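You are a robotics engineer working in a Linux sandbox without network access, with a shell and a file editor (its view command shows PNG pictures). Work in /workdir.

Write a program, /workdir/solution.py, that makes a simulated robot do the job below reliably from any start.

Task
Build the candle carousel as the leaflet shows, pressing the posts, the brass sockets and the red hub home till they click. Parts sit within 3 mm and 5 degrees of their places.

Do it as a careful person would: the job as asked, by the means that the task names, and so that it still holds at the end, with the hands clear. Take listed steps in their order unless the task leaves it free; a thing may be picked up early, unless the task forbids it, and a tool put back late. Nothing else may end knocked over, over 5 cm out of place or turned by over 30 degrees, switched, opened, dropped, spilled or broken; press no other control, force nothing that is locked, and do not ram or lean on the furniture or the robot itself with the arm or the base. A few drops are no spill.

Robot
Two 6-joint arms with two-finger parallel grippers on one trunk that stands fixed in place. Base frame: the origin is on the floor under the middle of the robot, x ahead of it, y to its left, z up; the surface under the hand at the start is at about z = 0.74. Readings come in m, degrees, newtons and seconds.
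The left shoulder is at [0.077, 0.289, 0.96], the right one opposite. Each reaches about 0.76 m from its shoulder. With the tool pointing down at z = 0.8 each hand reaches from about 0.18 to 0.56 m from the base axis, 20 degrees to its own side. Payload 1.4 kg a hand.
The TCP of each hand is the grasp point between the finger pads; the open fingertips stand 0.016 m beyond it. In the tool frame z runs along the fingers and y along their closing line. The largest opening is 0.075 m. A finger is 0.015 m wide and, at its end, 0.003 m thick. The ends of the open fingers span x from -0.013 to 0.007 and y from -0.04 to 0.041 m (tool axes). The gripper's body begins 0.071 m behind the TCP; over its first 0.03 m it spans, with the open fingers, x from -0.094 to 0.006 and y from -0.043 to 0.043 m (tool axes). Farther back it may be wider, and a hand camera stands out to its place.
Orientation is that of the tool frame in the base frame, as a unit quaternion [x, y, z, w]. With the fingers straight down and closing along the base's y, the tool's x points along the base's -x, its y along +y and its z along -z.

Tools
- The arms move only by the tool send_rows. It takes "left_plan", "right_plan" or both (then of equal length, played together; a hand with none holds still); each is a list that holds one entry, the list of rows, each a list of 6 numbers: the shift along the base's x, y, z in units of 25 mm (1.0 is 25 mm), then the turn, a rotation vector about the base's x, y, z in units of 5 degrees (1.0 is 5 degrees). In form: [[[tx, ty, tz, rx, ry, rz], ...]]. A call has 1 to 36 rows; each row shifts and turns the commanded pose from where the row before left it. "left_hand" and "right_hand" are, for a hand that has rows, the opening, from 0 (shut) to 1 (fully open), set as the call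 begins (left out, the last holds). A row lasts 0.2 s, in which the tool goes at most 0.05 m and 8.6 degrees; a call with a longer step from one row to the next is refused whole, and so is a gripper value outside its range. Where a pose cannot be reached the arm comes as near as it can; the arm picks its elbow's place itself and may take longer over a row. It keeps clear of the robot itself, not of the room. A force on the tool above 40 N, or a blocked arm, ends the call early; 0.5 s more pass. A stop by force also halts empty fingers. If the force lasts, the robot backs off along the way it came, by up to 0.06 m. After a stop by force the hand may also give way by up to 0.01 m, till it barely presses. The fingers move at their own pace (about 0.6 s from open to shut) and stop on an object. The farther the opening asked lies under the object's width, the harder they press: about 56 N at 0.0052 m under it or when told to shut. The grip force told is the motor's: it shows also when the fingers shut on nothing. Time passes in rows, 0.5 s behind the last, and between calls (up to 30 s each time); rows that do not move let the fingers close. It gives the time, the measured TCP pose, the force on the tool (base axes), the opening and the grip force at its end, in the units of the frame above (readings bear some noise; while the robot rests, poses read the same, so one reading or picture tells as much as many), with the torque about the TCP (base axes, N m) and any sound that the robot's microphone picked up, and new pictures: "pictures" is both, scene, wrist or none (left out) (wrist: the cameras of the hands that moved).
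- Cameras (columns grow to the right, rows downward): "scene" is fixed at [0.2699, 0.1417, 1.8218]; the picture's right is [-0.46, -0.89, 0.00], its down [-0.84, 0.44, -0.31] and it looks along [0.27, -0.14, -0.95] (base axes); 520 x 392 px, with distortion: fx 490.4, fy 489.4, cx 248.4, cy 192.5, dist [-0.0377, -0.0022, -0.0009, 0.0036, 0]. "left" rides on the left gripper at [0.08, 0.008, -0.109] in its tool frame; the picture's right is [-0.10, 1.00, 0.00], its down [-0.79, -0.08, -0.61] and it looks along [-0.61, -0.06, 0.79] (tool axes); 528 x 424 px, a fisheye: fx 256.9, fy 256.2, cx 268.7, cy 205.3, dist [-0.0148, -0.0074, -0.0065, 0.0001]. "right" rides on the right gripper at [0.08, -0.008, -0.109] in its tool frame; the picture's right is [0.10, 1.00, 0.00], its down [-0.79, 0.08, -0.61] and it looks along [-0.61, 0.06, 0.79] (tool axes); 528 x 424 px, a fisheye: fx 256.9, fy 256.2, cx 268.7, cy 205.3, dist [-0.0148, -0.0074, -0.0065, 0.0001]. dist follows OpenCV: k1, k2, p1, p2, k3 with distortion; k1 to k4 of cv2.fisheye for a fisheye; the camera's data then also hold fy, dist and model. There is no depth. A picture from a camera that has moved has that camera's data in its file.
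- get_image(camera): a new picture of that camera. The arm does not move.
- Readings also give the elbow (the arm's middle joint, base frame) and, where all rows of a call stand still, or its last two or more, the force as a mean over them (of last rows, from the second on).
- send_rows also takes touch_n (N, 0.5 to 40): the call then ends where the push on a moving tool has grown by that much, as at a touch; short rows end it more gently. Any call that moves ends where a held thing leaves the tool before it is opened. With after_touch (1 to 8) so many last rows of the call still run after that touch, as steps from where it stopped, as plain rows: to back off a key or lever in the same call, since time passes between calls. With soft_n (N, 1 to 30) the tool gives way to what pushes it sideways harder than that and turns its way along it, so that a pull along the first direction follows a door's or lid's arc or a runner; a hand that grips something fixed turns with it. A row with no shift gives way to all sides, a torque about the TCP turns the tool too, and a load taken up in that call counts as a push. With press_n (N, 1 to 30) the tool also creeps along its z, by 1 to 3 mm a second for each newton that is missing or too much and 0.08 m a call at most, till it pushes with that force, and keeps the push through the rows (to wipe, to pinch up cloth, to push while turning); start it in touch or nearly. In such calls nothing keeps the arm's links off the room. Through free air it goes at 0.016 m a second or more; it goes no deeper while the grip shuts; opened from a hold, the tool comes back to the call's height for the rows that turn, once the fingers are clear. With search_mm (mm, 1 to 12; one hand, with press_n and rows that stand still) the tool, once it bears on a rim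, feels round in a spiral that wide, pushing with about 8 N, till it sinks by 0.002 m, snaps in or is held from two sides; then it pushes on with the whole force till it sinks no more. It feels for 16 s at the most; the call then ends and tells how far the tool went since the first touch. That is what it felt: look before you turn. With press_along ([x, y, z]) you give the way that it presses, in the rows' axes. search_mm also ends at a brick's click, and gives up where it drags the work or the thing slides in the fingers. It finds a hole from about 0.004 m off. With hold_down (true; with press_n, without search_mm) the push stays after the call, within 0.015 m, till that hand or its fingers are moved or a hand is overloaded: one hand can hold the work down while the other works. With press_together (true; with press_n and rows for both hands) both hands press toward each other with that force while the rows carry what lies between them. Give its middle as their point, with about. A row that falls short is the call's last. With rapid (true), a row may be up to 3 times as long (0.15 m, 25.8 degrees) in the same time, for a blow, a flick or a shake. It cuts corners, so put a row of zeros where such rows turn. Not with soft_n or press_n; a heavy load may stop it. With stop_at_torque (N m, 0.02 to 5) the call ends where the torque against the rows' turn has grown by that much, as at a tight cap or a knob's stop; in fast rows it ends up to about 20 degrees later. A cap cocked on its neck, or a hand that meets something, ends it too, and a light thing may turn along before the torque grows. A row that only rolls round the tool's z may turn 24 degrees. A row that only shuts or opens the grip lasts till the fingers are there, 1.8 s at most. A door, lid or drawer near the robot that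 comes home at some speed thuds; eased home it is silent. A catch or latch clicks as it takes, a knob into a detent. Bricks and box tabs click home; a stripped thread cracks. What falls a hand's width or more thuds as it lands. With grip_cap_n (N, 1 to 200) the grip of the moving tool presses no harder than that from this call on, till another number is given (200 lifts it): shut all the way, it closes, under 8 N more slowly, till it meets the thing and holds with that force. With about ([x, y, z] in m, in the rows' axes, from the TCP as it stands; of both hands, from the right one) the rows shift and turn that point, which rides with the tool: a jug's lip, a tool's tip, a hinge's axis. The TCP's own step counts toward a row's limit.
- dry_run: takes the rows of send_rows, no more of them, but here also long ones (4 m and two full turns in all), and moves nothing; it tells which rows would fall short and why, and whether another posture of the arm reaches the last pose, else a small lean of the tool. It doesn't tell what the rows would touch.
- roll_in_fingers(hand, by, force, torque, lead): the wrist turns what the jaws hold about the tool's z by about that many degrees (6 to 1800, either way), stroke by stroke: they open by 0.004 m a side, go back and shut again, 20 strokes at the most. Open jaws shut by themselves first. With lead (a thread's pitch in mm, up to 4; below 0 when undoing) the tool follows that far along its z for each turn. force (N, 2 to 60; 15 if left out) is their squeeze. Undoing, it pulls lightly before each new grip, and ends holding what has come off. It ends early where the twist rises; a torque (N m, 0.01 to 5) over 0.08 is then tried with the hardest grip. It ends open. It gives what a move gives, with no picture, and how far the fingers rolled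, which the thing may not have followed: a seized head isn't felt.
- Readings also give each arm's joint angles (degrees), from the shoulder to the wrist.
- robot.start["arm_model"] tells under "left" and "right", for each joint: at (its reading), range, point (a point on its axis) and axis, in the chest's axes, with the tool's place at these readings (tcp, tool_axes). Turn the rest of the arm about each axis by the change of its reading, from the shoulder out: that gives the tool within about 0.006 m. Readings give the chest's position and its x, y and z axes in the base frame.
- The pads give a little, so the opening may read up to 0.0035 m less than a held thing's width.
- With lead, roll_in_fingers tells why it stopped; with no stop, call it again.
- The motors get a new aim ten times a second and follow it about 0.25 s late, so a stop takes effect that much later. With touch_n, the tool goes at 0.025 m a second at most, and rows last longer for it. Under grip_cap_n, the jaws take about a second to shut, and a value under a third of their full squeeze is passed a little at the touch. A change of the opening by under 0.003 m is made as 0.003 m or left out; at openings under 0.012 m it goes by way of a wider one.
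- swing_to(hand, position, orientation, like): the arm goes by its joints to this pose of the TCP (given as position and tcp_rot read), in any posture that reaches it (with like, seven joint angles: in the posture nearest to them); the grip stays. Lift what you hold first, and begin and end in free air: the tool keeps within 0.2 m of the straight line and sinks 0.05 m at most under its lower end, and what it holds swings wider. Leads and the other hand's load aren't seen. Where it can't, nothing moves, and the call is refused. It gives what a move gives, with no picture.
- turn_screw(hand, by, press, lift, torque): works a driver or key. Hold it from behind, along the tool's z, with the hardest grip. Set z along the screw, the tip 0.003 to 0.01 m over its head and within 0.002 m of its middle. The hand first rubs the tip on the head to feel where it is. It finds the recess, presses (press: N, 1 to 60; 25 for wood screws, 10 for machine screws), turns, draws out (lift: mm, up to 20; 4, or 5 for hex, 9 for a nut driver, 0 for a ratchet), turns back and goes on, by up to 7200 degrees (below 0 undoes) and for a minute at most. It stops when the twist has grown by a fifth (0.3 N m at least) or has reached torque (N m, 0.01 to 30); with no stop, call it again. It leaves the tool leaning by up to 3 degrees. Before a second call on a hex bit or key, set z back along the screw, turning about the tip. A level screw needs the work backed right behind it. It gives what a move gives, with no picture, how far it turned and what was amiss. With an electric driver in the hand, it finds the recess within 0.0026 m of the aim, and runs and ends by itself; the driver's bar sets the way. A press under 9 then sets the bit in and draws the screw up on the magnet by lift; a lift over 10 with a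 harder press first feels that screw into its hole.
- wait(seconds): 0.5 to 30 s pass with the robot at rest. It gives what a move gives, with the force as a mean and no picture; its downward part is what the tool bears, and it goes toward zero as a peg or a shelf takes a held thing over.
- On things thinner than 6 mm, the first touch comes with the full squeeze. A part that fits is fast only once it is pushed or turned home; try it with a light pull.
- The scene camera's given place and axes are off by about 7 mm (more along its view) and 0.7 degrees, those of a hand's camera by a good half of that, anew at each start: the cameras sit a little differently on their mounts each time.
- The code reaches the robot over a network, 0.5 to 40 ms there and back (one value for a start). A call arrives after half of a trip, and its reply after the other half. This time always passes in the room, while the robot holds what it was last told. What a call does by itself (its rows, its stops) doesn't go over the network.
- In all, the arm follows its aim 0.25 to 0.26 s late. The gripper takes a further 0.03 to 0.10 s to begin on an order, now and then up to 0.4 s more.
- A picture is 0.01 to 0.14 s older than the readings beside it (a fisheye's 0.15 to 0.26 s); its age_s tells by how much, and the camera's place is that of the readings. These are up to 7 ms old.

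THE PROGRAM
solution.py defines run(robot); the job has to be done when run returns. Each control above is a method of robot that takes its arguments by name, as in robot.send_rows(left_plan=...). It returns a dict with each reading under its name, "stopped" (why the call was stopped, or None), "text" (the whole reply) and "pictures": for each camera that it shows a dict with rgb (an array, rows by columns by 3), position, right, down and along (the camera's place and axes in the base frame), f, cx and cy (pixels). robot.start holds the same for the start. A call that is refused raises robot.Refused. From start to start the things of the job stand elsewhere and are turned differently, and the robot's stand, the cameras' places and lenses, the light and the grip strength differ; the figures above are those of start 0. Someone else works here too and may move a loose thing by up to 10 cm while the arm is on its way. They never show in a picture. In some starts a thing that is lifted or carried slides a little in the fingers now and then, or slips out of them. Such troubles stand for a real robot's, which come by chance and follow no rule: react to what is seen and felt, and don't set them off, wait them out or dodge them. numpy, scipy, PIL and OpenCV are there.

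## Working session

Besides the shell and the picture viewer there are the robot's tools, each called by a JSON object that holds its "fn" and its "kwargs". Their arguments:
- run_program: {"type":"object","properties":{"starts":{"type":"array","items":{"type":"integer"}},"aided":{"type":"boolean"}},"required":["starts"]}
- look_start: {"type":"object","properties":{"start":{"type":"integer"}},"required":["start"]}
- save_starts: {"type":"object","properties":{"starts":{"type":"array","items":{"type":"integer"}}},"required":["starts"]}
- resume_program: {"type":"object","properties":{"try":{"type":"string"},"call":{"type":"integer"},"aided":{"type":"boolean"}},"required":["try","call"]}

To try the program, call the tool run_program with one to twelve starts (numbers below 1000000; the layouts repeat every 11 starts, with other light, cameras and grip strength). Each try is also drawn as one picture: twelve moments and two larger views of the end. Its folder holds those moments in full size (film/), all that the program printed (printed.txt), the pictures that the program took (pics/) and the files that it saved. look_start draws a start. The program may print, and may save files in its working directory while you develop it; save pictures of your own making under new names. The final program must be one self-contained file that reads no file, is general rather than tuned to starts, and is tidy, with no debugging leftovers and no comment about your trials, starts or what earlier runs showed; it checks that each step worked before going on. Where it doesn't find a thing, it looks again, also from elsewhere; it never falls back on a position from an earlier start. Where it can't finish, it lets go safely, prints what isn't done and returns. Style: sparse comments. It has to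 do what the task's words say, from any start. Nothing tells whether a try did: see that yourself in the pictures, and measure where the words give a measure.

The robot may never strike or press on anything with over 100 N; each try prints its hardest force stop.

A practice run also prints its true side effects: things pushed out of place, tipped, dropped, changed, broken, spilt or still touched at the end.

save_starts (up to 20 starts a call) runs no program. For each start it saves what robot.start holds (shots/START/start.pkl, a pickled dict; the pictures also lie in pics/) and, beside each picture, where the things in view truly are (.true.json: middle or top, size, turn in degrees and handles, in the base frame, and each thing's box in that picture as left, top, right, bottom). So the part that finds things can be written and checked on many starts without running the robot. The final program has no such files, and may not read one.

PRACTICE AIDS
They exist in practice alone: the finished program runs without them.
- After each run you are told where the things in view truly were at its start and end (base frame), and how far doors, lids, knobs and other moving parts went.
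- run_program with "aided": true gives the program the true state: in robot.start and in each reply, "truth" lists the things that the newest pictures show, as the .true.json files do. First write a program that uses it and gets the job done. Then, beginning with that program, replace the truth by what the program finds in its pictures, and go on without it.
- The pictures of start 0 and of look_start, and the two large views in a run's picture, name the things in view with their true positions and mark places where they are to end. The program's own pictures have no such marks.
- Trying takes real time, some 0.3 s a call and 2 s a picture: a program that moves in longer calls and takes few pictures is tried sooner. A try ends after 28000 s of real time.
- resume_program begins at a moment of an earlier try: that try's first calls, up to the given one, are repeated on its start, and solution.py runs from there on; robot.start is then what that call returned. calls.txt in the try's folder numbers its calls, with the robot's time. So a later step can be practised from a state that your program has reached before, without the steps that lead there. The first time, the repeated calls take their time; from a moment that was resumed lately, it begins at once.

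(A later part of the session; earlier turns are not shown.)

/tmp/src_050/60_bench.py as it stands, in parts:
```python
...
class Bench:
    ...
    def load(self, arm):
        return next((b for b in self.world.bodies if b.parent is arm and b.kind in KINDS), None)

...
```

{"fn": "run_program", "kwargs": {"starts": [500,501,502,503,504,505,506,507,508,509,510,511]}}

```text
start 500: the program ran to its end; ended at 1739 s after 1049 calls; force stops 0; side effects: none; picture: runs/051_start500/film.png
truly, at the start (base frame, m): carousel base middle [0.499, -0.036, 0.765], turned -95.0 degrees; turntable middle [0.577, 0.193, 0.825], turned -90.0 degrees; fir tree middle [0.539, -0.228, 0.785], turned 2.0 degrees; small candle middle [0.595, -0.351, 0.782], turned 2.0 degrees; fir tree middle [0.541, -0.278, 0.785], turned 2.0 degrees; small candle middle [0.597, -0.401, 0.782], turned 2.0 degrees; fir tree middle [0.542, -0.328, 0.785], turned 2.0 degrees; small candle middle [0.598, -0.451, 0.782], turned 2.0 degrees; cross bar middle [0.397, -0.307, 0.746], turned -71.0 degrees; vane middle [0.455, 0.365, 0.766], turned -28.0 degrees; vane middle [0.434, 0.326, 0.766], turned -28.0 degrees; vane middle [0.413, 0.286, 0.766], turned -28.0 degrees; vane middle [0.392, 0.246, 0.766], turned -28.0 degrees; vane middle [0.371, 0.206, 0.766], turned -28.0 degrees; vane middle [0.349, 0.167, 0.766], turned -28.0 degrees; turned post middle [0.592, -0.251, 0.828], turned 2.0 degrees
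truly, at the end (base frame, m): carousel base middle [0.474, -0.015, 0.765], turned -96.0 degrees; turntable middle [0.474, -0.015, 0.853], turned 4.0 degrees; fir tree middle [0.476, -0.052, 0.802], turned 46.0 degrees; small candle middle [0.563, -0.024, 0.804], turned 77.0 degrees; fir tree middle [0.44, 0.002, 0.802], turned -7.0 degrees; small candle middle [0.43, 0.064, 0.804], turned 49.0 degrees; fir tree middle [0.505, 0.006, 0.802], turned -54.0 degrees; small candle middle [0.416, -0.083, 0.804], turned 39.0 degrees; cross bar middle [0.474, -0.015, 0.9], turned 84.0 degrees; vane middle [0.521, -0.063, 0.947], turned -46.0 degrees; vane middle [0.539, 0.001, 0.947], turned 14.0 degrees; vane middle [0.493, 0.05, 0.947], turned 74.0 degrees; vane middle [0.427, 0.034, 0.947], turned 134.0 degrees; vane middle [0.409, -0.031, 0.947], turned -166.0 degrees; vane middle [0.455, -0.079, 0.947], turned -106.0 degrees; turned post middle [0.466, -0.092, 0.83], turned 26.0 degrees
The carousel is built.

start 501: the program ran to its end; ended at 1845 s after 1124 calls; force stops 0; side effects: none; picture: runs/051_start501/film.png
truly, at the start (base frame, m): carousel base middle [0.464, -0.04, 0.765], turned -84.0 degrees; turntable middle [0.586, 0.194, 0.825], turned -92.0 degrees; fir tree middle [0.517, -0.234, 0.785], turned 8.0 degrees; small candle middle [0.585, -0.351, 0.782], turned 8.0 degrees; fir tree middle [0.523, -0.284, 0.785], turned 8.0 degrees; small candle middle [0.592, -0.401, 0.782], turned 8.0 degrees; fir tree middle [0.53, -0.333, 0.785], turned 8.0 degrees; small candle middle [0.598, -0.45, 0.782], turned 8.0 degrees; cross bar middle [0.397, -0.315, 0.746], turned -78.0 degrees; vane middle [0.388, 0.38, 0.766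], turned 6.0 degrees; vane middle [0.393, 0.336, 0.766], turned 6.0 degrees; vane middle [0.398, 0.291, 0.766], turned 6.0 degrees; vane middle [0.403, 0.246, 0.766], turned 6.0 degrees; vane middle [0.409, 0.201, 0.766], turned 6.0 degrees; vane middle [0.414, 0.157, 0.766], turned 6.0 degrees; turned post middle [0.571, -0.252, 0.828], turned 8.0 degrees
truly, at the end (base frame, m): carousel base middle [0.463, -0.022, 0.765], turned -82.0 degrees; turntable middle [0.463, -0.022, 0.853], turned 9.0 degrees; fir tree middle [0.468, -0.059, 0.802], turned 74.0 degrees; small candle middle [0.552, -0.01, 0.804], turned 103.0 degrees; fir tree middle [0.428, -0.008, 0.802], turned 32.0 degrees; small candle middle [0.402, 0.044, 0.803], turned 54.0 degrees; fir tree middle [0.491, 0.001, 0.802], turned -49.0 degrees; small candle middle [0.421, -0.102, 0.804], turned 53.0 degrees; cross bar middle [0.463, -0.022, 0.9], turned 98.0 degrees; vane middle [0.509, -0.071, 0.947], turned -47.0 degrees; vane middle [0.528, -0.006, 0.947], turned 13.0 degrees; vane middle [0.482, 0.042, 0.947], turned 73.0 degrees; vane middle [0.417, 0.027, 0.947], turned 133.0 degrees; vane middle [0.443, -0.086, 0.947], turned -107.0 degrees; vane middle [0.397, -0.037, 0.947], turned -167.0 degrees; turned post middle [0.473, -0.099, 0.83], turned 29.0 degrees
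The carousel is built.

start 502: the program ran to its end; ended at 1800 s after 1104 calls; force stops 0; side effects: none; picture: runs/051_start502/film.png
truly, at the start (base frame, m): carousel base middle [0.493, -0.041, 0.765], turned -95.0 degrees; turntable middle [0.595, 0.155, 0.825], turned -90.0 degrees; fir tree middle [0.559, -0.237, 0.785], turned -9.0 degrees; small candle middle [0.592, -0.369, 0.782], turned -9.0 degrees; fir tree middle [0.551, -0.287, 0.785], turned -9.0 degrees; small candle middle [0.584, -0.418, 0.782], turned -9.0 degrees; fir tree middle [0.544, -0.336, 0.785], turned -9.0 degrees; small candle middle [0.577, -0.468, 0.782], turned -9.0 degrees; cross bar middle [0.365, -0.303, 0.746], turned -75.0 degrees; vane middle [0.481, 0.386, 0.766], turned -6.0 degrees; vane middle [0.477, 0.341, 0.766], turned -6.0 degrees; vane middle [0.472, 0.297, 0.766], turned -6.0 degrees; vane middle [0.468, 0.252, 0.766], turned -6.0 degrees; vane middle [0.463, 0.207, 0.766], turned -6.0 degrees; vane middle [0.458, 0.162, 0.766], turned -6.0 degrees; turned post middle [0.606, -0.27, 0.828], turned -9.0 degrees
truly, at the end (base frame, m): carousel base middle [0.462, -0.015, 0.765], turned -97.0 degrees; turntable middle [0.462, -0.015, 0.853], turned 151.0 degrees; fir tree middle [0.481, 0.017, 0.802], turned -131.0 degrees; small candle middle [0.551, -0.027, 0.804], turned 68.0 degrees; fir tree middle [0.481, -0.047, 0.802], turned -164.0 degrees; small candle middle [0.421, 0.064, 0.804], turned 39.0 degrees; fir tree middle [0.425, -0.015, 0.802], turned -37.0 degrees; small candle middle [0.402, -0.082, 0.804], turned 33.0 degrees; cross bar middle [0.462, -0.014, 0.9], turned 83.0 degrees; vane middle [0.509, -0.064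, 0.947], turned -46.0 degrees; vane middle [0.528, 0.001, 0.947], turned 13.0 degrees; vane middle [0.482, 0.049, 0.947], turned 73.0 degrees; vane middle [0.416, 0.034, 0.947], turned 133.0 degrees; vane middle [0.397, -0.031, 0.947], turned -167.0 degrees; vane middle [0.443, -0.079, 0.947], turned -107.0 degrees; turned post middle [0.452, -0.092, 0.83], turned 17.0 degrees
The carousel is built.

start 503: the program ran to its end; ended at 1905 s after 1138 calls; force stops 0; side effects: none; picture: runs/051_start503/film.png
truly, at the start (base frame, m): carousel base middle [0.53, -0.028, 0.765], turned -91.0 degrees; turntable middle [0.554, 0.179, 0.825], turned -92.0 degrees; fir tree middle [0.505, -0.203, 0.785], turned 7.0 degrees; small candle middle [0.571, -0.321, 0.782], turned 7.0 degrees; fir tree middle [0.511, -0.253, 0.785], turned 7.0 degrees; small candle middle [0.577, -0.37, 0.782], turned 7.0 degrees; fir tree middle [0.517, -0.302, 0.785], turned 7.0 degrees; small candle middle [0.583, -0.42, 0.782], turned 7.0 degrees; cross bar middle [0.395, -0.323, 0.746], turned -90.0 degrees; vane middle [0.362, 0.387, 0.766], turned 10.0 degrees; vane middle [0.37, 0.342, 0.766], turned 10.0 degrees; vane middle [0.378, 0.298, 0.766], turned 10.0 degrees; vane middle [0.385, 0.254, 0.766], turned 10.0 degrees; vane middle [0.393, 0.209, 0.766], turned 10.0 degrees; vane middle [0.401, 0.165, 0.766], turned 10.0 degrees; turned post middle [0.56, -0.222, 0.828], turned 7.0 degrees
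truly, at the end (base frame, m): carousel base middle [0.47, -0.018, 0.765], turned -96.0 degrees; turntable middle [0.47, -0.018, 0.853], turned 20.0 degrees; fir tree middle [0.482, -0.053, 0.802], turned 68.0 degrees; small candle middle [0.559, -0.027, 0.804], turned 78.0 degrees; fir tree middle [0.434, -0.011, 0.802], turned 24.0 degrees; small candle middle [0.426, 0.061, 0.804], turned 50.0 degrees; fir tree middle [0.494, 0.011, 0.802], turned -40.0 degrees; small candle middle [0.411, -0.087, 0.804], turned 41.0 degrees; cross bar middle [0.47, -0.018, 0.9], turned 84.0 degrees; vane middle [0.515, -0.068, 0.947], turned -48.0 degrees; vane middle [0.536, -0.003, 0.947], turned 12.0 degrees; vane middle [0.491, 0.046, 0.947], turned 72.0 degrees; vane middle [0.425, 0.032, 0.947], turned 132.0 degrees; vane middle [0.404, -0.032, 0.947], turned -168.0 degrees; vane middle [0.45, -0.082, 0.947], turned -108.0 degrees; turned post middle [0.462, -0.095, 0.83], turned 25.0 degrees
The carousel is built.

start 504: the program ran to its end; ended at 1804 s after 1116 calls; force stops 0; side effects: none; picture: runs/051_start504/film.png
truly, at the start (base frame, m): carousel base middle [0.529, -0.039, 0.765], turned -96.0 degrees; turntable middle [0.543, 0.188, 0.825], turned -84.0 degrees; fir tree middle [0.541, -0.223, 0.785], turned 8.0 degrees; small candle middle [0.611, -0.339, 0.782], turned 8.0 degrees; fir tree middle [0.548, -0.272, 0.785], turned 8.0 degrees; small candle middle [0.618, -0.388, 0.782], turned 8.0 degrees; fir tree middle [0.556, -0.322, 0.785], turned 8.0 degrees; small candle middle [0.625, -0.438, 0.782], turned 8.0 degrees; cross bar middle [0.426, -0.305, 0.746], turned -106.0 degrees; vane middle [0.423, 0.361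, 0.766], turned -28.0 degrees; vane middle [0.403, 0.321, 0.766], turned -28.0 degrees; vane middle [0.382, 0.281, 0.766], turned -28.0 degrees; vane middle [0.361, 0.241, 0.766], turned -28.0 degrees; vane middle [0.34, 0.201, 0.766], turned -28.0 degrees; vane middle [0.319, 0.161, 0.766], turned -28.0 degrees; turned post middle [0.596, -0.24, 0.828], turned 8.0 degrees
truly, at the end (base frame, m): carousel base middle [0.468, -0.018, 0.765], turned -99.0 degrees; turntable middle [0.468, -0.018, 0.853], turned 156.0 degrees; fir tree middle [0.483, 0.016, 0.802], turned -77.0 degrees; small candle middle [0.557, -0.033, 0.804], turned 80.0 degrees; fir tree middle [0.49, -0.048, 0.802], turned -140.0 degrees; small candle middle [0.429, 0.063, 0.804], turned 41.0 degrees; fir tree middle [0.431, -0.022, 0.802], turned 40.0 degrees; small candle middle [0.405, -0.082, 0.804], turned 45.0 degrees; cross bar middle [0.468, -0.018, 0.9], turned -99.0 degrees; vane middle [0.515, -0.066, 0.947], turned -46.0 degrees; vane middle [0.533, -0.001, 0.947], turned 14.0 degrees; vane middle [0.486, 0.047, 0.947], turned 74.0 degrees; vane middle [0.421, 0.03, 0.947], turned 134.0 degrees; vane middle [0.45, -0.083, 0.947], turned -106.0 degrees; vane middle [0.403, -0.035, 0.947], turned -166.0 degrees; turned post middle [0.455, -0.095, 0.83], turned 31.0 degrees
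The carousel is built.

start 505: the program ran to its end; ended at 1782 s after 1076 calls; force stops 0; side effects: none; picture: runs/051_start505/film.png
truly, at the start (base frame, m): carousel base middle [0.496, -0.037, 0.765], turned -92.0 degrees; turntable middle [0.556, 0.167, 0.825], turned -80.0 degrees; fir tree middle [0.574, -0.217, 0.785], turned -8.0 degrees; small candle middle [0.607, -0.349, 0.782], turned -8.0 degrees; fir tree middle [0.567, -0.267, 0.785], turned -8.0 degrees; small candle middle [0.6, -0.398, 0.782], turned -8.0 degrees; fir tree middle [0.56, -0.316, 0.785], turned -8.0 degrees; small candle middle [0.593, -0.447, 0.782], turned -8.0 degrees; cross bar middle [0.43, -0.317, 0.746], turned -67.0 degrees; vane middle [0.405, 0.347, 0.766], turned -3.0 degrees; vane middle [0.402, 0.302, 0.766], turned -3.0 degrees; vane middle [0.4, 0.257, 0.766], turned -3.0 degrees; vane middle [0.398, 0.212, 0.766], turned -3.0 degrees; vane middle [0.395, 0.167, 0.766], turned -3.0 degrees; vane middle [0.393, 0.122, 0.766], turned -3.0 degrees; turned post middle [0.622, -0.25, 0.828], turned -8.0 degrees
truly, at the end (base frame, m): carousel base middle [0.464, -0.055, 0.765], turned -92.0 degrees; turntable middle [0.464, -0.055, 0.853], turned 5.0 degrees; fir tree middle [0.468, -0.092, 0.802], turned 80.0 degrees; fir tree middle [0.43, -0.039, 0.802], turned -7.0 degrees; small candle middle [0.415, 0.021, 0.804], turned 35.0 degrees; fir tree middle [0.494, -0.034, 0.802], turned -78.0 degrees; small candle middle [0.41, -0.127, 0.804], turned 24.0 degrees; cross bar middle [0.465, -0.055, 0.9], turned 88.0 degrees; vane middle [0.509, -0.105, 0.947], turned -48.0 degrees; vane middle [0.53, -0.041, 0.947], turned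 12.0 degrees; vane middle [0.485, 0.009, 0.947], turned 72.0 degrees; vane middle [0.419, -0.005, 0.947], turned 132.0 degrees; vane middle [0.399, -0.069, 0.947], turned -168.0 degrees; vane middle [0.444, -0.119, 0.947], turned -108.0 degrees; turned post middle [0.461, -0.133, 0.83], turned 9.0 degrees; turned post middle [0.467, 0.023, 0.83], turned 30.0 degrees
The carousel is built.

start 506: the program ran to its end; ended at 1719 s after 1069 calls; force stops 0; side effects: none; picture: runs/051_start506/film.png
truly, at the start (base frame, m): carousel base middle [0.484, -0.053, 0.765], turned -90.0 degrees; turntable middle [0.603, 0.161, 0.825], turned -97.0 degrees; fir tree middle [0.532, -0.232, 0.785], turned 1.0 degrees; small candle middle [0.586, -0.356, 0.782], turned 1.0 degrees; fir tree middle [0.533, -0.282, 0.785], turned 1.0 degrees; small candle middle [0.587, -0.406, 0.782], turned 1.0 degrees; fir tree middle [0.533, -0.332, 0.785], turned 1.0 degrees; small candle middle [0.587, -0.456, 0.782], turned 1.0 degrees; cross bar middle [0.385, -0.33, 0.746], turned -100.0 degrees; vane middle [0.473, 0.332, 0.766], turned -12.0 degrees; vane middle [0.463, 0.288, 0.766], turned -12.0 degrees; vane middle [0.453, 0.244, 0.766], turned -12.0 degrees; vane middle [0.444, 0.2, 0.766], turned -12.0 degrees; vane middle [0.434, 0.156, 0.766], turned -12.0 degrees; vane middle [0.424, 0.112, 0.766], turned -12.0 degrees; turned post middle [0.584, -0.256, 0.828], turned 1.0 degrees
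truly, at the end (base frame, m): carousel base middle [0.46, -0.068, 0.765], turned -92.0 degrees; turntable middle [0.461, -0.068, 0.853], turned 20.0 degrees; fir tree middle [0.473, -0.103, 0.802], turned 57.0 degrees; small candle middle [0.55, -0.072, 0.804], turned 82.0 degrees; fir tree middle [0.424, -0.061, 0.802], turned 33.0 degrees; small candle middle [0.412, 0.008, 0.804], turned 44.0 degrees; fir tree middle [0.485, -0.04, 0.802], turned -40.0 degrees; small candle middle [0.406, -0.14, 0.804], turned 32.0 degrees; cross bar middle [0.461, -0.068, 0.9], turned -92.0 degrees; vane middle [0.503, -0.12, 0.947], turned -51.0 degrees; vane middle [0.527, -0.057, 0.947], turned 9.0 degrees; vane middle [0.484, -0.005, 0.947], turned 69.0 degrees; vane middle [0.418, -0.016, 0.947], turned 129.0 degrees; vane middle [0.394, -0.079, 0.947], turned -171.0 degrees; vane middle [0.437, -0.131, 0.947], turned -111.0 degrees; turned post middle [0.458, -0.146, 0.83], turned 18.0 degrees
The carousel is built.

start 507: the program ran to its end; ended at 1867 s after 1142 calls; force stops 0; side effects: none; picture: runs/051_start507/film.png
truly, at the start (base frame, m): carousel base middle [0.502, -0.034, 0.765], turned -93.0 degrees; turntable middle [0.562, 0.169, 0.825], turned -93.0 degrees; fir tree middle [0.571, -0.233, 0.785], turned -7.0 degrees; small candle middle [0.608, -0.363, 0.782], turned -7.0 degrees; fir tree middle [0.566, -0.282, 0.785], turned -7.0 degrees; small candle middle [0.603, -0.413, 0.782], turned -7.0 degrees; fir tree middle [0.56, -0.332, 0.785], turned -7.0 degrees; small candle middle [0.597, -0.462, 0.782], turned -7.0 degrees; cross bar middle [0.384, -0.299, 0.746], turned -80.0 degrees; vane middle [0.37, 0.376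, 0.766], turned 16.0 degrees; vane middle [0.383, 0.332, 0.766], turned 16.0 degrees; vane middle [0.395, 0.289, 0.766], turned 16.0 degrees; vane middle [0.408, 0.246, 0.766], turned 16.0 degrees; vane middle [0.42, 0.203, 0.766], turned 16.0 degrees; vane middle [0.433, 0.16, 0.766], turned 16.0 degrees; turned post middle [0.62, -0.264, 0.828], turned -7.0 degrees
truly, at the end (base frame, m): carousel base middle [0.462, -0.021, 0.765], turned -96.0 degrees; turntable middle [0.463, -0.02, 0.853], turned 34.0 degrees; fir tree middle [0.483, -0.051, 0.802], turned 94.0 degrees; small candle middle [0.552, -0.029, 0.804], turned 79.0 degrees; fir tree middle [0.425, -0.023, 0.802], turned 45.0 degrees; small candle middle [0.418, 0.058, 0.804], turned 50.0 degrees; fir tree middle [0.479, 0.013, 0.802], turned -35.0 degrees; small candle middle [0.404, -0.089, 0.804], turned 43.0 degrees; cross bar middle [0.463, -0.021, 0.9], turned 84.0 degrees; vane middle [0.51, -0.069, 0.947], turned -46.0 degrees; vane middle [0.528, -0.004, 0.947], turned 14.0 degrees; vane middle [0.481, 0.044, 0.947], turned 74.0 degrees; vane middle [0.416, 0.028, 0.947], turned 134.0 degrees; vane middle [0.397, -0.037, 0.947], turned -166.0 degrees; vane middle [0.444, -0.085, 0.947], turned -106.0 degrees; turned post middle [0.455, -0.098, 0.83], turned 17.0 degrees
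The carousel is built.

start 508: the program ran to its end; ended at 1884 s after 1138 calls; force stops 0; side effects: none; picture: runs/051_start508/film.png
truly, at the start (base frame, m): carousel base middle [0.538, -0.04, 0.765], turned -89.0 degrees; turntable middle [0.623, 0.176, 0.825], turned -100.0 degrees; fir tree middle [0.526, -0.251, 0.785], turned 7.0 degrees; small candle middle [0.592, -0.369, 0.782], turned 7.0 degrees; fir tree middle [0.532, -0.301, 0.785], turned 7.0 degrees; small candle middle [0.598, -0.419, 0.782], turned 7.0 degrees; fir tree middle [0.538, -0.35, 0.785], turned 7.0 degrees; small candle middle [0.604, -0.468, 0.782], turned 7.0 degrees; cross bar middle [0.367, -0.28, 0.746], turned -116.0 degrees; vane middle [0.446, 0.362, 0.766], turned -6.0 degrees; vane middle [0.441, 0.318, 0.766], turned -6.0 degrees; vane middle [0.436, 0.273, 0.766], turned -6.0 degrees; vane middle [0.431, 0.228, 0.766], turned -6.0 degrees; vane middle [0.426, 0.183, 0.766], turned -6.0 degrees; vane middle [0.422, 0.139, 0.766], turned -6.0 degrees; turned post middle [0.58, -0.27, 0.828], turned 7.0 degrees
truly, at the end (base frame, m): carousel base middle [0.458, -0.043, 0.765], turned -94.0 degrees; turntable middle [0.458, -0.043, 0.853], turned 24.0 degrees; fir tree middle [0.472, -0.077, 0.802], turned 65.0 degrees; small candle middle [0.547, -0.05, 0.804], turned 92.0 degrees; fir tree middle [0.421, -0.039, 0.802], turned 27.0 degrees; small candle middle [0.411, 0.035, 0.804], turned 63.0 degrees; fir tree middle [0.48, -0.013, 0.802], turned -20.0 degrees; small candle middle [0.401, -0.113, 0.804], turned 53.0 degrees; cross bar middle [0.458, -0.043, 0.9], turned -94.0 degrees; vane middle [0.502, -0.094, 0.947],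 turned -49.0 degrees; vane middle [0.524, -0.031, 0.947], turned 11.0 degrees; vane middle [0.48, 0.02, 0.947], turned 71.0 degrees; vane middle [0.414, 0.008, 0.947], turned 131.0 degrees; vane middle [0.392, -0.055, 0.947], turned -169.0 degrees; vane middle [0.436, -0.107, 0.947], turned -109.0 degrees; turned post middle [0.452, -0.121, 0.83], turned 28.0 degrees
The carousel is built.

start 509: the program ran to its end; ended at 1803 s after 1059 calls; force stops 0; side effects: none; picture: runs/051_start509/film.png
truly, at the start (base frame, m): carousel base middle [0.492, -0.046, 0.765], turned -89.0 degrees; turntable middle [0.554, 0.153, 0.825], turned -82.0 degrees; fir tree middle [0.549, -0.215, 0.785], turned -10.0 degrees; small candle middle [0.579, -0.347, 0.782], turned -10.0 degrees; fir tree middle [0.541, -0.264, 0.785], turned -10.0 degrees; small candle middle [0.571, -0.396, 0.782], turned -10.0 degrees; fir tree middle [0.532, -0.313, 0.785], turned -10.0 degrees; small candle middle [0.563, -0.445, 0.782], turned -10.0 degrees; cross bar middle [0.396, -0.309, 0.746], turned -99.0 degrees; vane middle [0.421, 0.394, 0.766], turned -6.0 degrees; vane middle [0.416, 0.349, 0.766], turned -6.0 degrees; vane middle [0.411, 0.304, 0.766], turned -6.0 degrees; vane middle [0.406, 0.26, 0.766], turned -6.0 degrees; vane middle [0.401, 0.215, 0.766], turned -6.0 degrees; vane middle [0.396, 0.17, 0.766], turned -6.0 degrees; turned post middle [0.596, -0.248, 0.828], turned -10.0 degrees
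truly, at the end (base frame, m): carousel base middle [0.461, -0.036, 0.765], turned -92.0 degrees; turntable middle [0.462, -0.036, 0.853], turned 27.0 degrees; fir tree middle [0.478, -0.069, 0.802], turned 87.0 degrees; small candle middle [0.551, -0.039, 0.804], turned 74.0 degrees; fir tree middle [0.424, -0.033, 0.802], turned 37.0 degrees; small candle middle [0.413, 0.04, 0.804], turned 36.0 degrees; fir tree middle [0.482, -0.004, 0.802], turned -50.0 degrees; small candle middle [0.407, -0.108, 0.804], turned 25.0 degrees; cross bar middle [0.461, -0.035, 0.9], turned -92.0 degrees; vane middle [0.511, -0.082, 0.947], turned -44.0 degrees; vane middle [0.526, -0.016, 0.947], turned 16.0 degrees; vane middle [0.478, 0.03, 0.947], turned 76.0 degrees; vane middle [0.413, 0.011, 0.947], turned 136.0 degrees; vane middle [0.397, -0.054, 0.947], turned -164.0 degrees; vane middle [0.446, -0.101, 0.947], turned -104.0 degrees; turned post middle [0.458, -0.113, 0.83], turned 10.0 degrees
The carousel is built.

start 510: the program ran to its end; ended at 1739 s after 1047 calls; force stops 0; side effects: none; picture: runs/051_start510/film.png
truly, at the start (base frame, m): carousel base middle [0.471, -0.027, 0.765], turned -90.0 degrees; turntable middle [0.576, 0.164, 0.825], turned -87.0 degrees; fir tree middle [0.565, -0.228, 0.785], turned 0.0 degrees; small candle middle [0.618, -0.352, 0.782], turned 0.0 degrees; fir tree middle [0.565, -0.278, 0.785], turned 0.0 degrees; small candle middle [0.618, -0.402, 0.782], turned 0.0 degrees; fir tree middle [0.566, -0.328, 0.785], turned 0.0 degrees; small candle middle [0.618, -0.452, 0.782], turned 0.0 degrees; cross bar middle [0.402, -0.26, 0.746], turned -110.0 degrees; vane middle [0.397, 0.414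, 0.766], turned 5.0 degrees; vane middle [0.401, 0.369, 0.766], turned 5.0 degrees; vane middle [0.405, 0.324, 0.766], turned 5.0 degrees; vane middle [0.408, 0.279, 0.766], turned 5.0 degrees; vane middle [0.412, 0.235, 0.766], turned 5.0 degrees; vane middle [0.416, 0.19, 0.766], turned 5.0 degrees; turned post middle [0.617, -0.252, 0.828], turned 0.0 degrees
truly, at the end (base frame, m): carousel base middle [0.449, 0.006, 0.765], turned -88.0 degrees; turntable middle [0.449, 0.006, 0.853], turned 17.0 degrees; fir tree middle [0.459, -0.029, 0.802], turned 118.0 degrees; small candle middle [0.539, 0.01, 0.804], turned 89.0 degrees; fir tree middle [0.413, 0.015, 0.802], turned 49.0 degrees; small candle middle [0.394, 0.077, 0.804], turned 59.0 degrees; fir tree middle [0.474, 0.033, 0.802], turned -47.0 degrees; small candle middle [0.4, -0.07, 0.804], turned 50.0 degrees; cross bar middle [0.449, 0.006, 0.9], turned -88.0 degrees; vane middle [0.498, -0.04, 0.947], turned -43.0 degrees; vane middle [0.513, 0.026, 0.947], turned 17.0 degrees; vane middle [0.464, 0.072, 0.947], turned 77.0 degrees; vane middle [0.4, 0.052, 0.947], turned 137.0 degrees; vane middle [0.384, -0.013, 0.947], turned -163.0 degrees; vane middle [0.433, -0.059, 0.947], turned -103.0 degrees; turned post middle [0.452, -0.072, 0.83], turned 25.0 degrees
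The carousel is built.

start 511: the program ran to its end; ended at 1754 s after 1058 calls; force stops 0; side effects: none; picture: runs/051_start511/film.png
truly, at the start (base frame, m): carousel base middle [0.499, -0.036, 0.765], turned -95.0 degrees; turntable middle [0.577, 0.193, 0.825], turned -90.0 degrees; fir tree middle [0.539, -0.228, 0.785], turned 2.0 degrees; small candle middle [0.595, -0.351, 0.782], turned 2.0 degrees; fir tree middle [0.541, -0.278, 0.785], turned 2.0 degrees; small candle middle [0.597, -0.401, 0.782], turned 2.0 degrees; fir tree middle [0.542, -0.328, 0.785], turned 2.0 degrees; small candle middle [0.598, -0.451, 0.782], turned 2.0 degrees; cross bar middle [0.397, -0.307, 0.746], turned -71.0 degrees; vane middle [0.455, 0.365, 0.766], turned -28.0 degrees; vane middle [0.434, 0.326, 0.766], turned -28.0 degrees; vane middle [0.413, 0.286, 0.766], turned -28.0 degrees; vane middle [0.392, 0.246, 0.766], turned -28.0 degrees; vane middle [0.371, 0.206, 0.766], turned -28.0 degrees; vane middle [0.349, 0.167, 0.766], turned -28.0 degrees; turned post middle [0.592, -0.251, 0.828], turned 2.0 degrees
truly, at the end (base frame, m): carousel base middle [0.471, -0.011, 0.765], turned -96.0 degrees; turntable middle [0.471, -0.011, 0.853], turned -13.0 degrees; fir tree middle [0.463, -0.048, 0.802], turned 26.0 degrees; small candle middle [0.561, -0.02, 0.804], turned 88.0 degrees; fir tree middle [0.444, 0.014, 0.802], turned -4.0 degrees; small candle middle [0.427, 0.067, 0.804], turned 49.0 degrees; fir tree middle [0.507, -0.001, 0.802], turned -36.0 degrees; small candle middle [0.413, -0.079, 0.804], turned 39.0 degrees; cross bar middle [0.472, -0.012, 0.9], turned 84.0 degrees; vane middle [0.508, -0.068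, 0.947], turned -58.0 degrees; vane middle [0.539, -0.008, 0.947], turned 3.0 degrees; vane middle [0.502, 0.048, 0.947], turned 63.0 degrees; vane middle [0.435, 0.045, 0.947], turned 123.0 degrees; vane middle [0.404, -0.014, 0.947], turned -178.0 degrees; vane middle [0.441, -0.071, 0.947], turned -117.0 degrees; turned post middle [0.464, -0.089, 0.83], turned 24.0 degrees
The carousel is built.
```

```bash
cd /workdir; ls runs/051_start505 runs/051_start505/film; head -5 runs/051_start505/calls.txt | cut -c1-300; for d in runs/051_*; do echo "$d snaps $(grep -ci snap $d/calls.txt) thud $(grep -ci thud $d/calls.txt) left $(grep -ciE 'left the|slip|lost' $d/calls.txt)"; done; cat runs/051_start505/printed.txt
```

```text
runs/051_start505:
calls.txt
film
film.png
pics
printed.txt
solution.py

runs/051_start505/film:
00_0s.png
01_62s.png
02_111s.png
03_197s.png
04_301s.png
05_462s.png
06_635s.png
07_830s.png
08_1027s.png
09_1268s.png
10_1564s.png
11_1782s.png
1 4.6 s send_rows
2 8.2 s send_rows
3 8.2 s get_image
4 19.7 s send_rows
5 19.7 s get_image
runs/051_start500 snaps 0 thud 0 left 0
runs/051_start501 snaps 0 thud 0 left 0
runs/051_start502 snaps 0 thud 0 left 0
runs/051_start503 snaps 0 thud 0 left 0
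runs/051_start504 snaps 0 thud 0 left 0
runs/051_start505 snaps 0 thud 0 left 0
runs/051_start506 snaps 0 thud 0 left 0
runs/051_start507 snaps 0 thud 0 left 0
runs/051_start508 snaps 0 thud 0 left 0
runs/051_start509 snaps 0 thud 0 left 0
runs/051_start510 snaps 0 thud 0 left 0
runs/051_start511 snaps 0 thud 0 left 0
The carousel is built.
```

View /workdir/runs/051_start505/film.png

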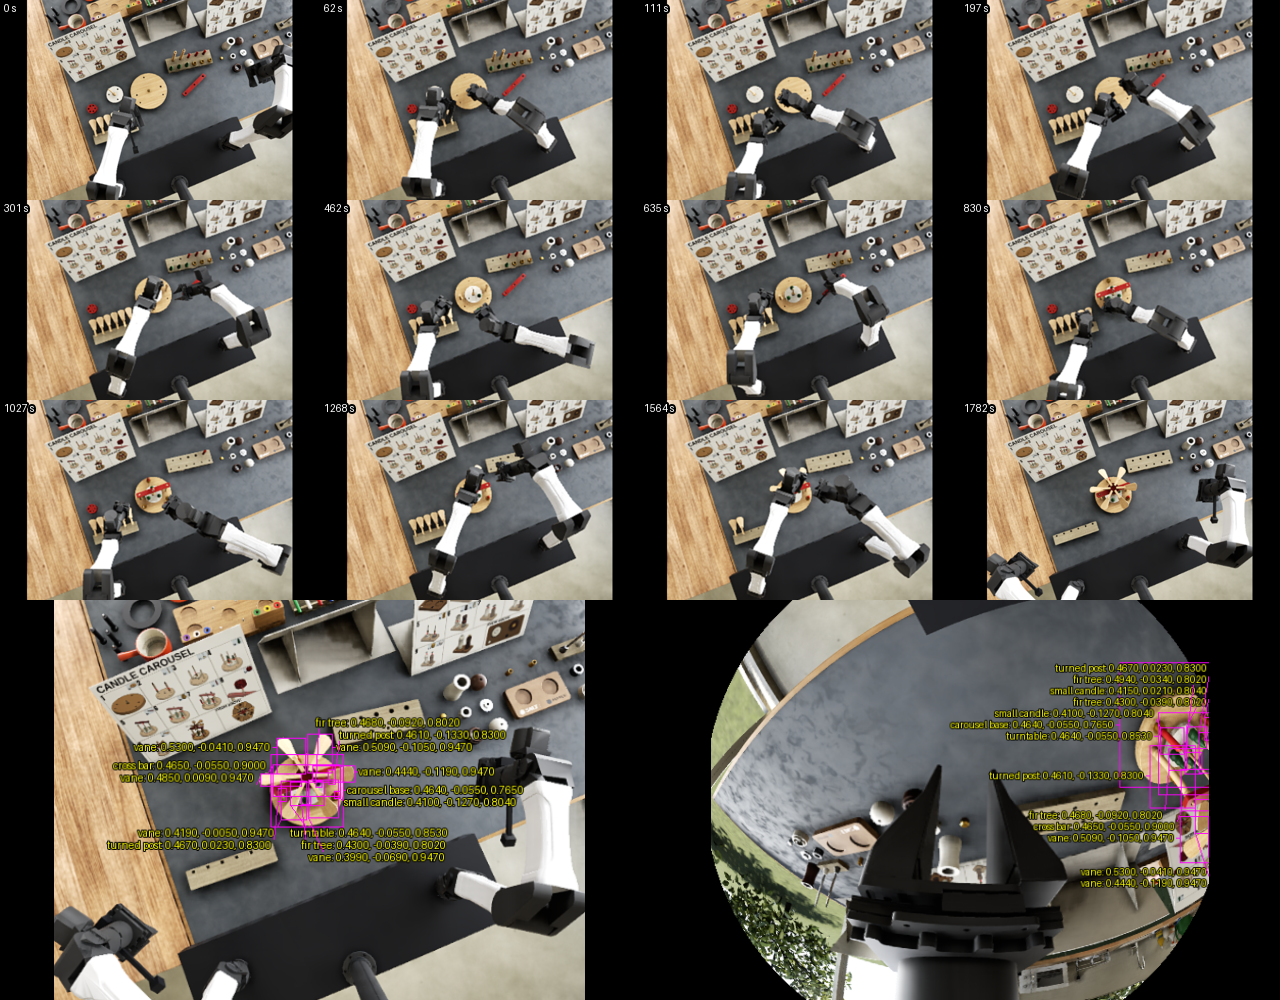

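```bash
cd /workdir; ls runs/051_start505/pics | tail -12; ls runs/051_start505/pics | wc -l; cat /tmp/t67.py; tail -12 runs/051_start505/calls.txt; cat $(ls runs/051_start505/pics/*left.json | tail -1)
```

```text
987_left.json
987_left.png
989_left.json
989_left.png
990_left.json
990_left.png
992_left.json
992_left.png
994_left.json
994_left.png
995_right.json
995_right.png
674
import glob,cv2,numpy as np,sys,json
d=sys.argv[1]; a,b=int(sys.argv[2]),int(sys.argv[3]); cams=sys.argv[4].split(','); sc=float(sys.argv[5]); cols=int(sys.argv[6])
crop=eval(sys.argv[7]) if len(sys.argv)>7 else None
fs=[f for f in sorted(glob.glob(f'/workdir/runs/{d}/pics/*.png'),key=lambda f:int(f.split('/')[-1].split('_')[0])) if a<=int(f.split('/')[-1].split('_')[0])<=b and f.split('_')[-1][:-4] in cams]
ims=[]
for f in fs:
    im=cv2.imread(f); im=cv2.resize(im,(528,424))
    if crop: im=im[crop[1]:crop[3],crop[0]:crop[2]]
    im=cv2.resize(im,None,fx=sc,fy=sc,interpolation=cv2.INTER_CUBIC if sc>1 else cv2.INTER_AREA); cv2.putText(im,f.split('/')[-1][:-4],(3,14),0,0.5,(0,255,255),1); ims.append(im)
while len(ims)%cols: ims.append(ims[0]*0)
cv2.imwrite('/workdir/view/a.png',np.vstack([np.hstack(ims[i:i+cols]) for i in range(0,len(ims),cols)])); print(len(fs))
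1065 1757.9 s get_image
1066 1758.3 s get_image
1067 1760.3 s send_rows
1068 1762.8 s send_rows
1069 1765.4 s send_rows
1070 1767.8 s send_rows
1071 1769.2 s send_rows
1072 1769.3 s get_image
1073 1770.6 s get_image
1074 1771.2 s get_image
1075 1777.0 s send_rows
1076 1781.6 s send_rows
{"position": [0.4162, 0.0312, 1.0081], "right": [0.8365, 0.5457, 0.0494], "down": [0.0424, -0.1544, 0.9871], "along": [0.5463, -0.8237, -0.1523], "f": 256.9, "cx": 268.7, "cy": 205.3, "fy": 256.2, "dist": [-0.0148, -0.0074, -0.0065, 0.0001], "model": "fisheye", "age_s": 0.24}
```

```bash
cd /workdir; cat > /tmp/t70.py <<'E'
import glob,cv2,numpy as np,sys,json
pre=sys.argv[1]; sel=sys.argv[2].split(','); rows=[]
for s in sel:
    d=f'/workdir/runs/{pre}_start{s}'
    for cam in ('left','right'):
        f=max(glob.glob(f'{d}/pics/*_{cam}.png'),key=lambda f:int(f.split('/')[-1].split('_')[0]))
        j=json.load(open(f[:-4]+'.json')); im=cv2.imread(f)
        c=np.array([0.465,-0.03,0.85]); v=c-np.array(j['position']); x,y,z=[v@np.array(j[k]) for k in ('right','down','along')]
        r=np.hypot(x,y); th=np.arctan2(r,z); u,w=j['cx']+j['f']*th*x/r,j['cy']+j['f']*th*y/r
        im=cv2.getRectSubPix(im,(250,250),(float(u),float(w))); im=cv2.resize(im,(400,400),interpolation=cv2.INTER_CUBIC)
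        cv2.putText(im,s+' '+f.split('/')[-1][:-4],(3,14),0,0.5,(0,255,255),1); rows.append(im)
cv2.imwrite(sys.argv[3],np.vstack([np.hstack(rows[i:i+4]) for i in range(0,len(rows),4)]))
E
python3 /tmp/t70.py 051 500,501,502,503,504,505 view/end_a.png; python3 /tmp/t70.py 051 506,507,508,509,510,511 view/end_b.png
```

```text
(no output)
```

View /workdir/view/end_a.png

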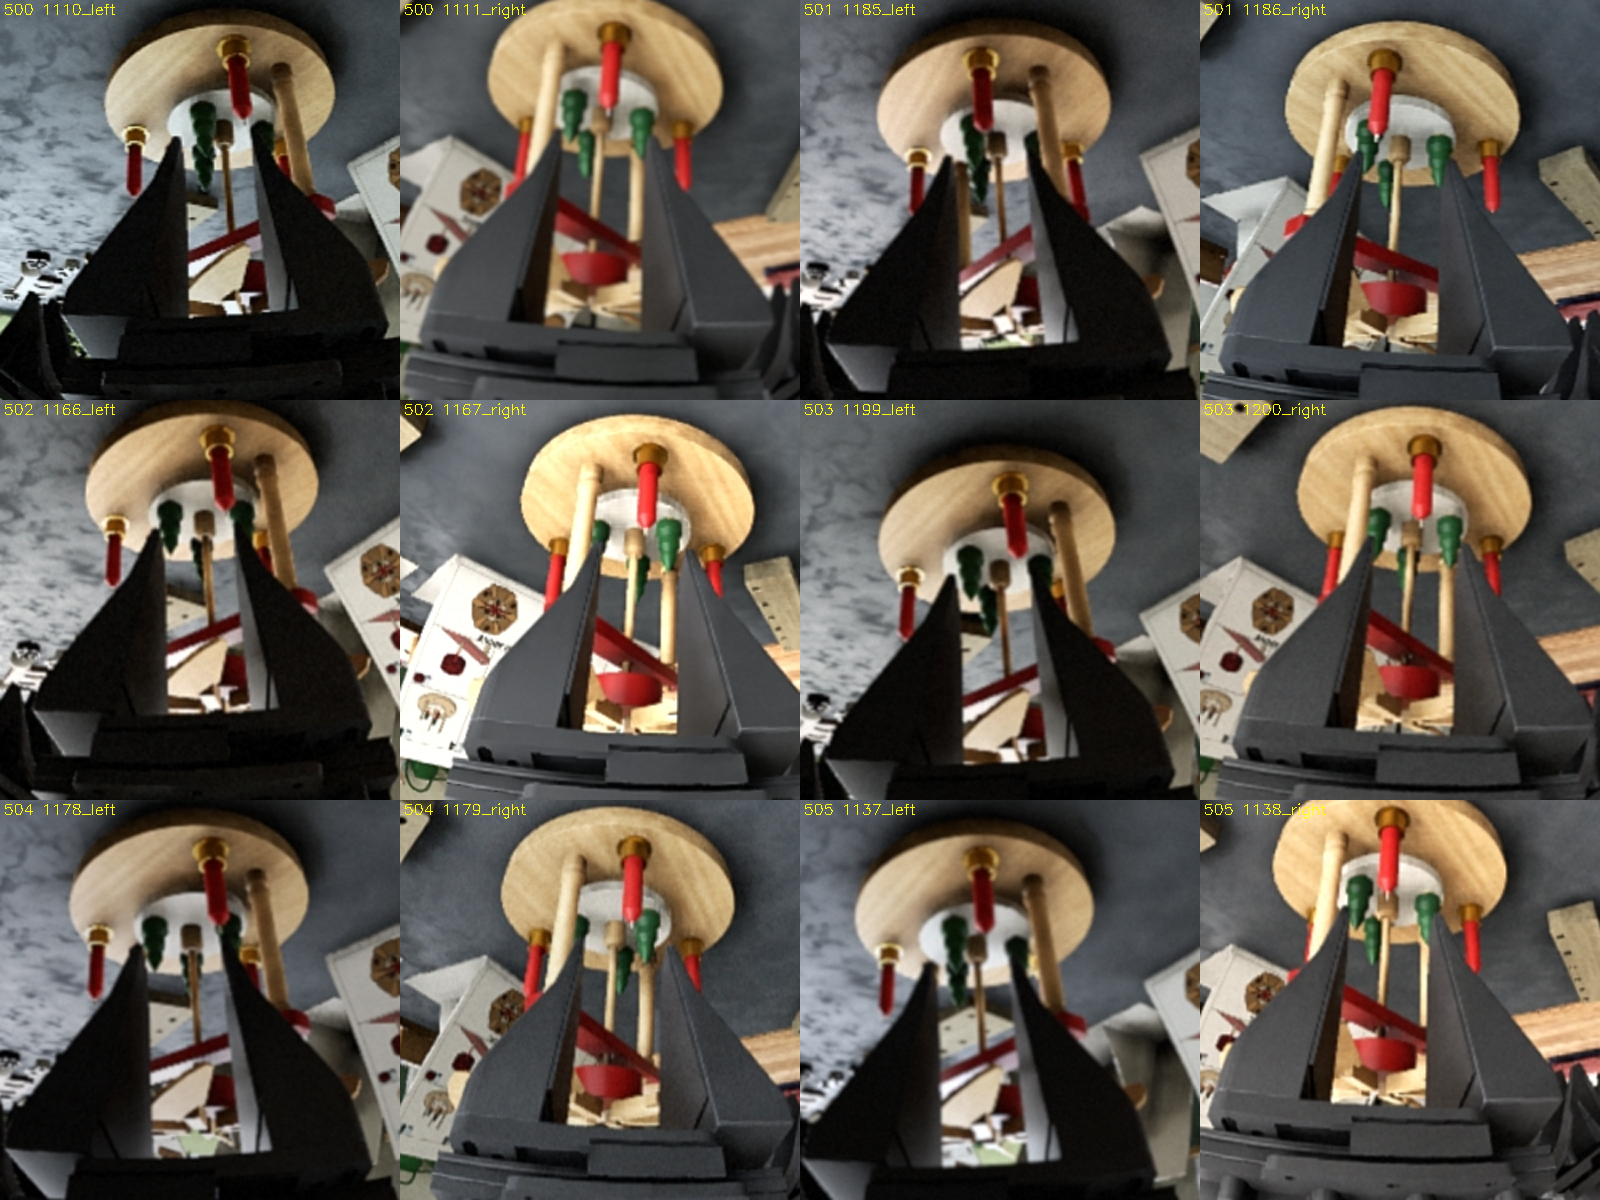

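View /workdir/view/end_b.png

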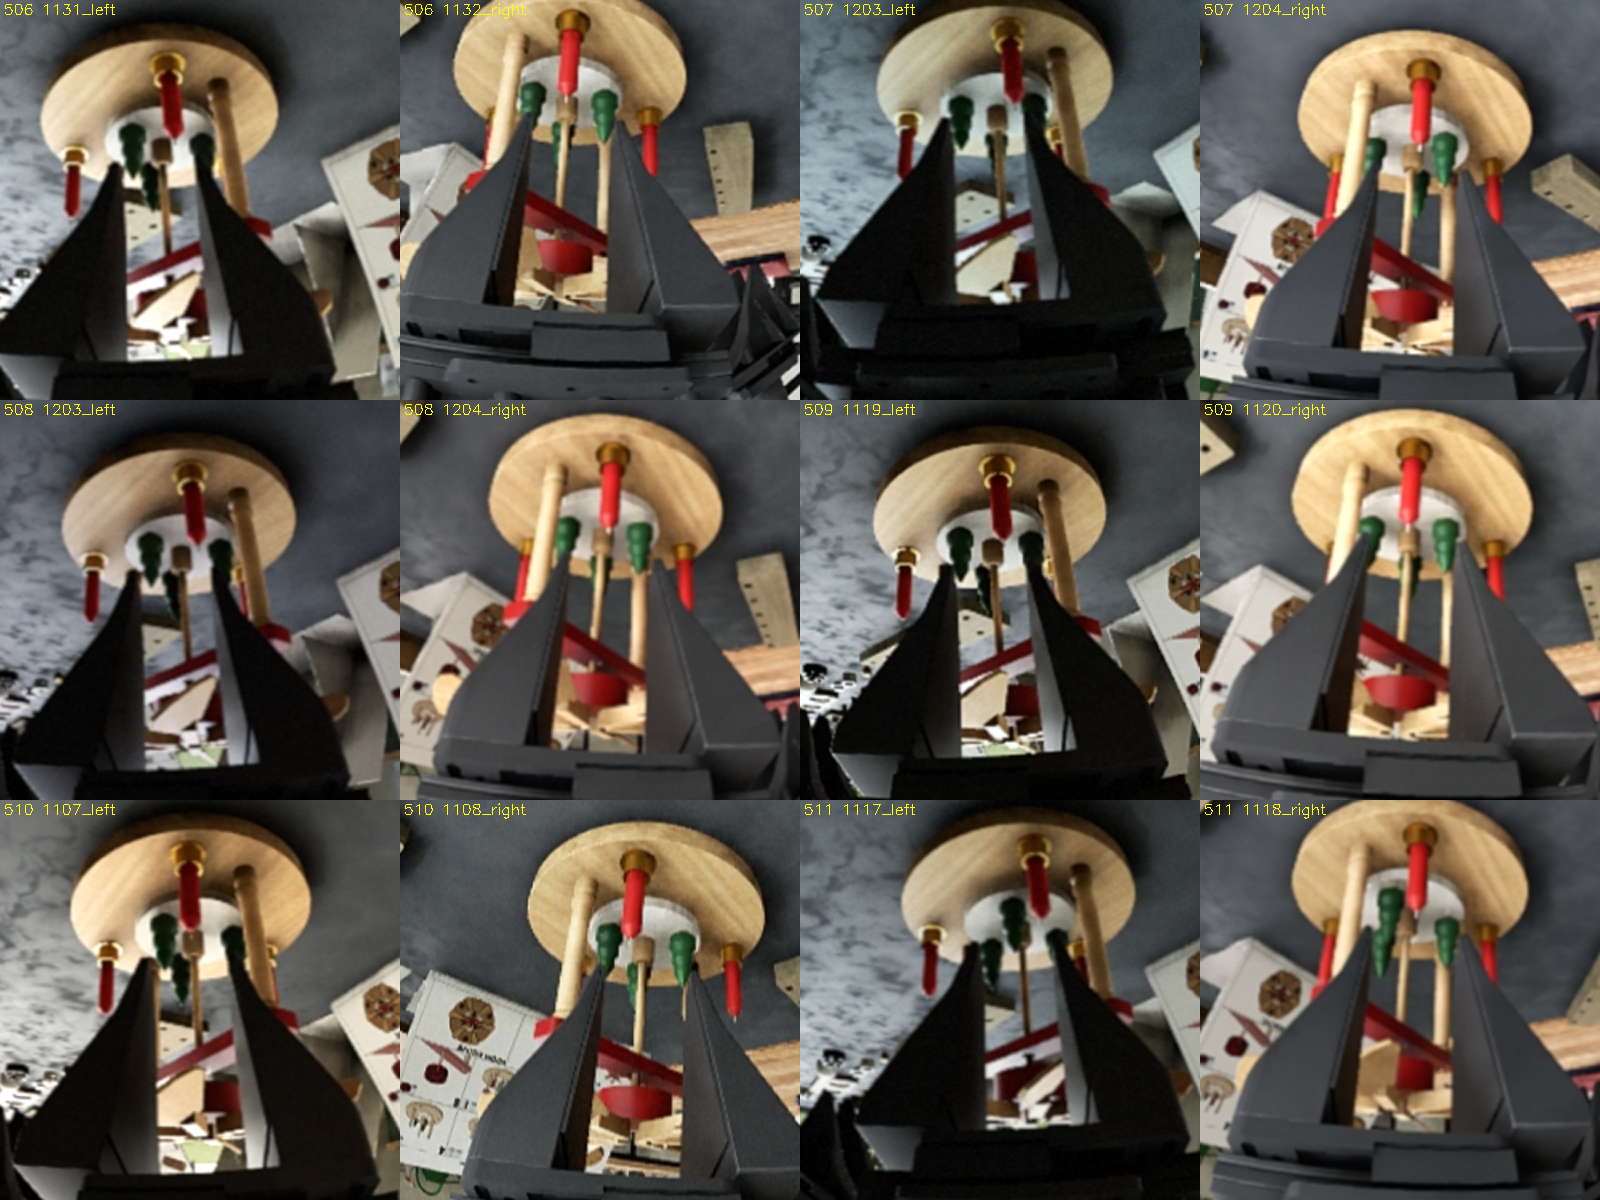

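```bash
cd /workdir; for d in runs/051_*; do echo "$d scene pics: $(ls $d/pics | grep scene.png | cut -d_ -f1 | sort -n | tr '\n' ' ')"; done; grep -n "'scene'" solution.py; cut -d' ' -f4- runs/051_*/calls.txt | sort | uniq -c | sort -rn | head; python3 /tmp/t67.py 051_start505 640 720 right 0.5 6
```

```text
runs/051_start500 scene pics: 000 1109 
runs/051_start501 scene pics: 000 764 1184 
runs/051_start502 scene pics: 000 1165 
runs/051_start503 scene pics: 000 488 493 762 1198 
runs/051_start504 scene pics: 000 1177 
runs/051_start505 scene pics: 000 180 1136 
runs/051_start506 scene pics: 000 1130 
runs/051_start507 scene pics: 000 1202 
runs/051_start508 scene pics: 000 742 747 1202 
runs/051_start509 scene pics: 000 1118 
runs/051_start510 scene pics: 000 1106 
runs/051_start511 scene pics: 000 1116 
1294:        scene = Body(world, 'camera', (), None, camera_pose(robot.start['pictures']['scene']), spread(6, 10, 0.7, 0.7))
1295:        self.cameras = {'scene': scene, **{side: arm.camera for side, arm in self.arms.items()}}
1489:                across = np.mean(USUAL_AREA[thing.kind][2:]) * {'left': -1, 'right': 1, 'scene': 0}[name]
1515:            self.scan('scene')
2163:            shots.append(self.scan('scene'))
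   9015 send_rows
   4105 get_image
24
```

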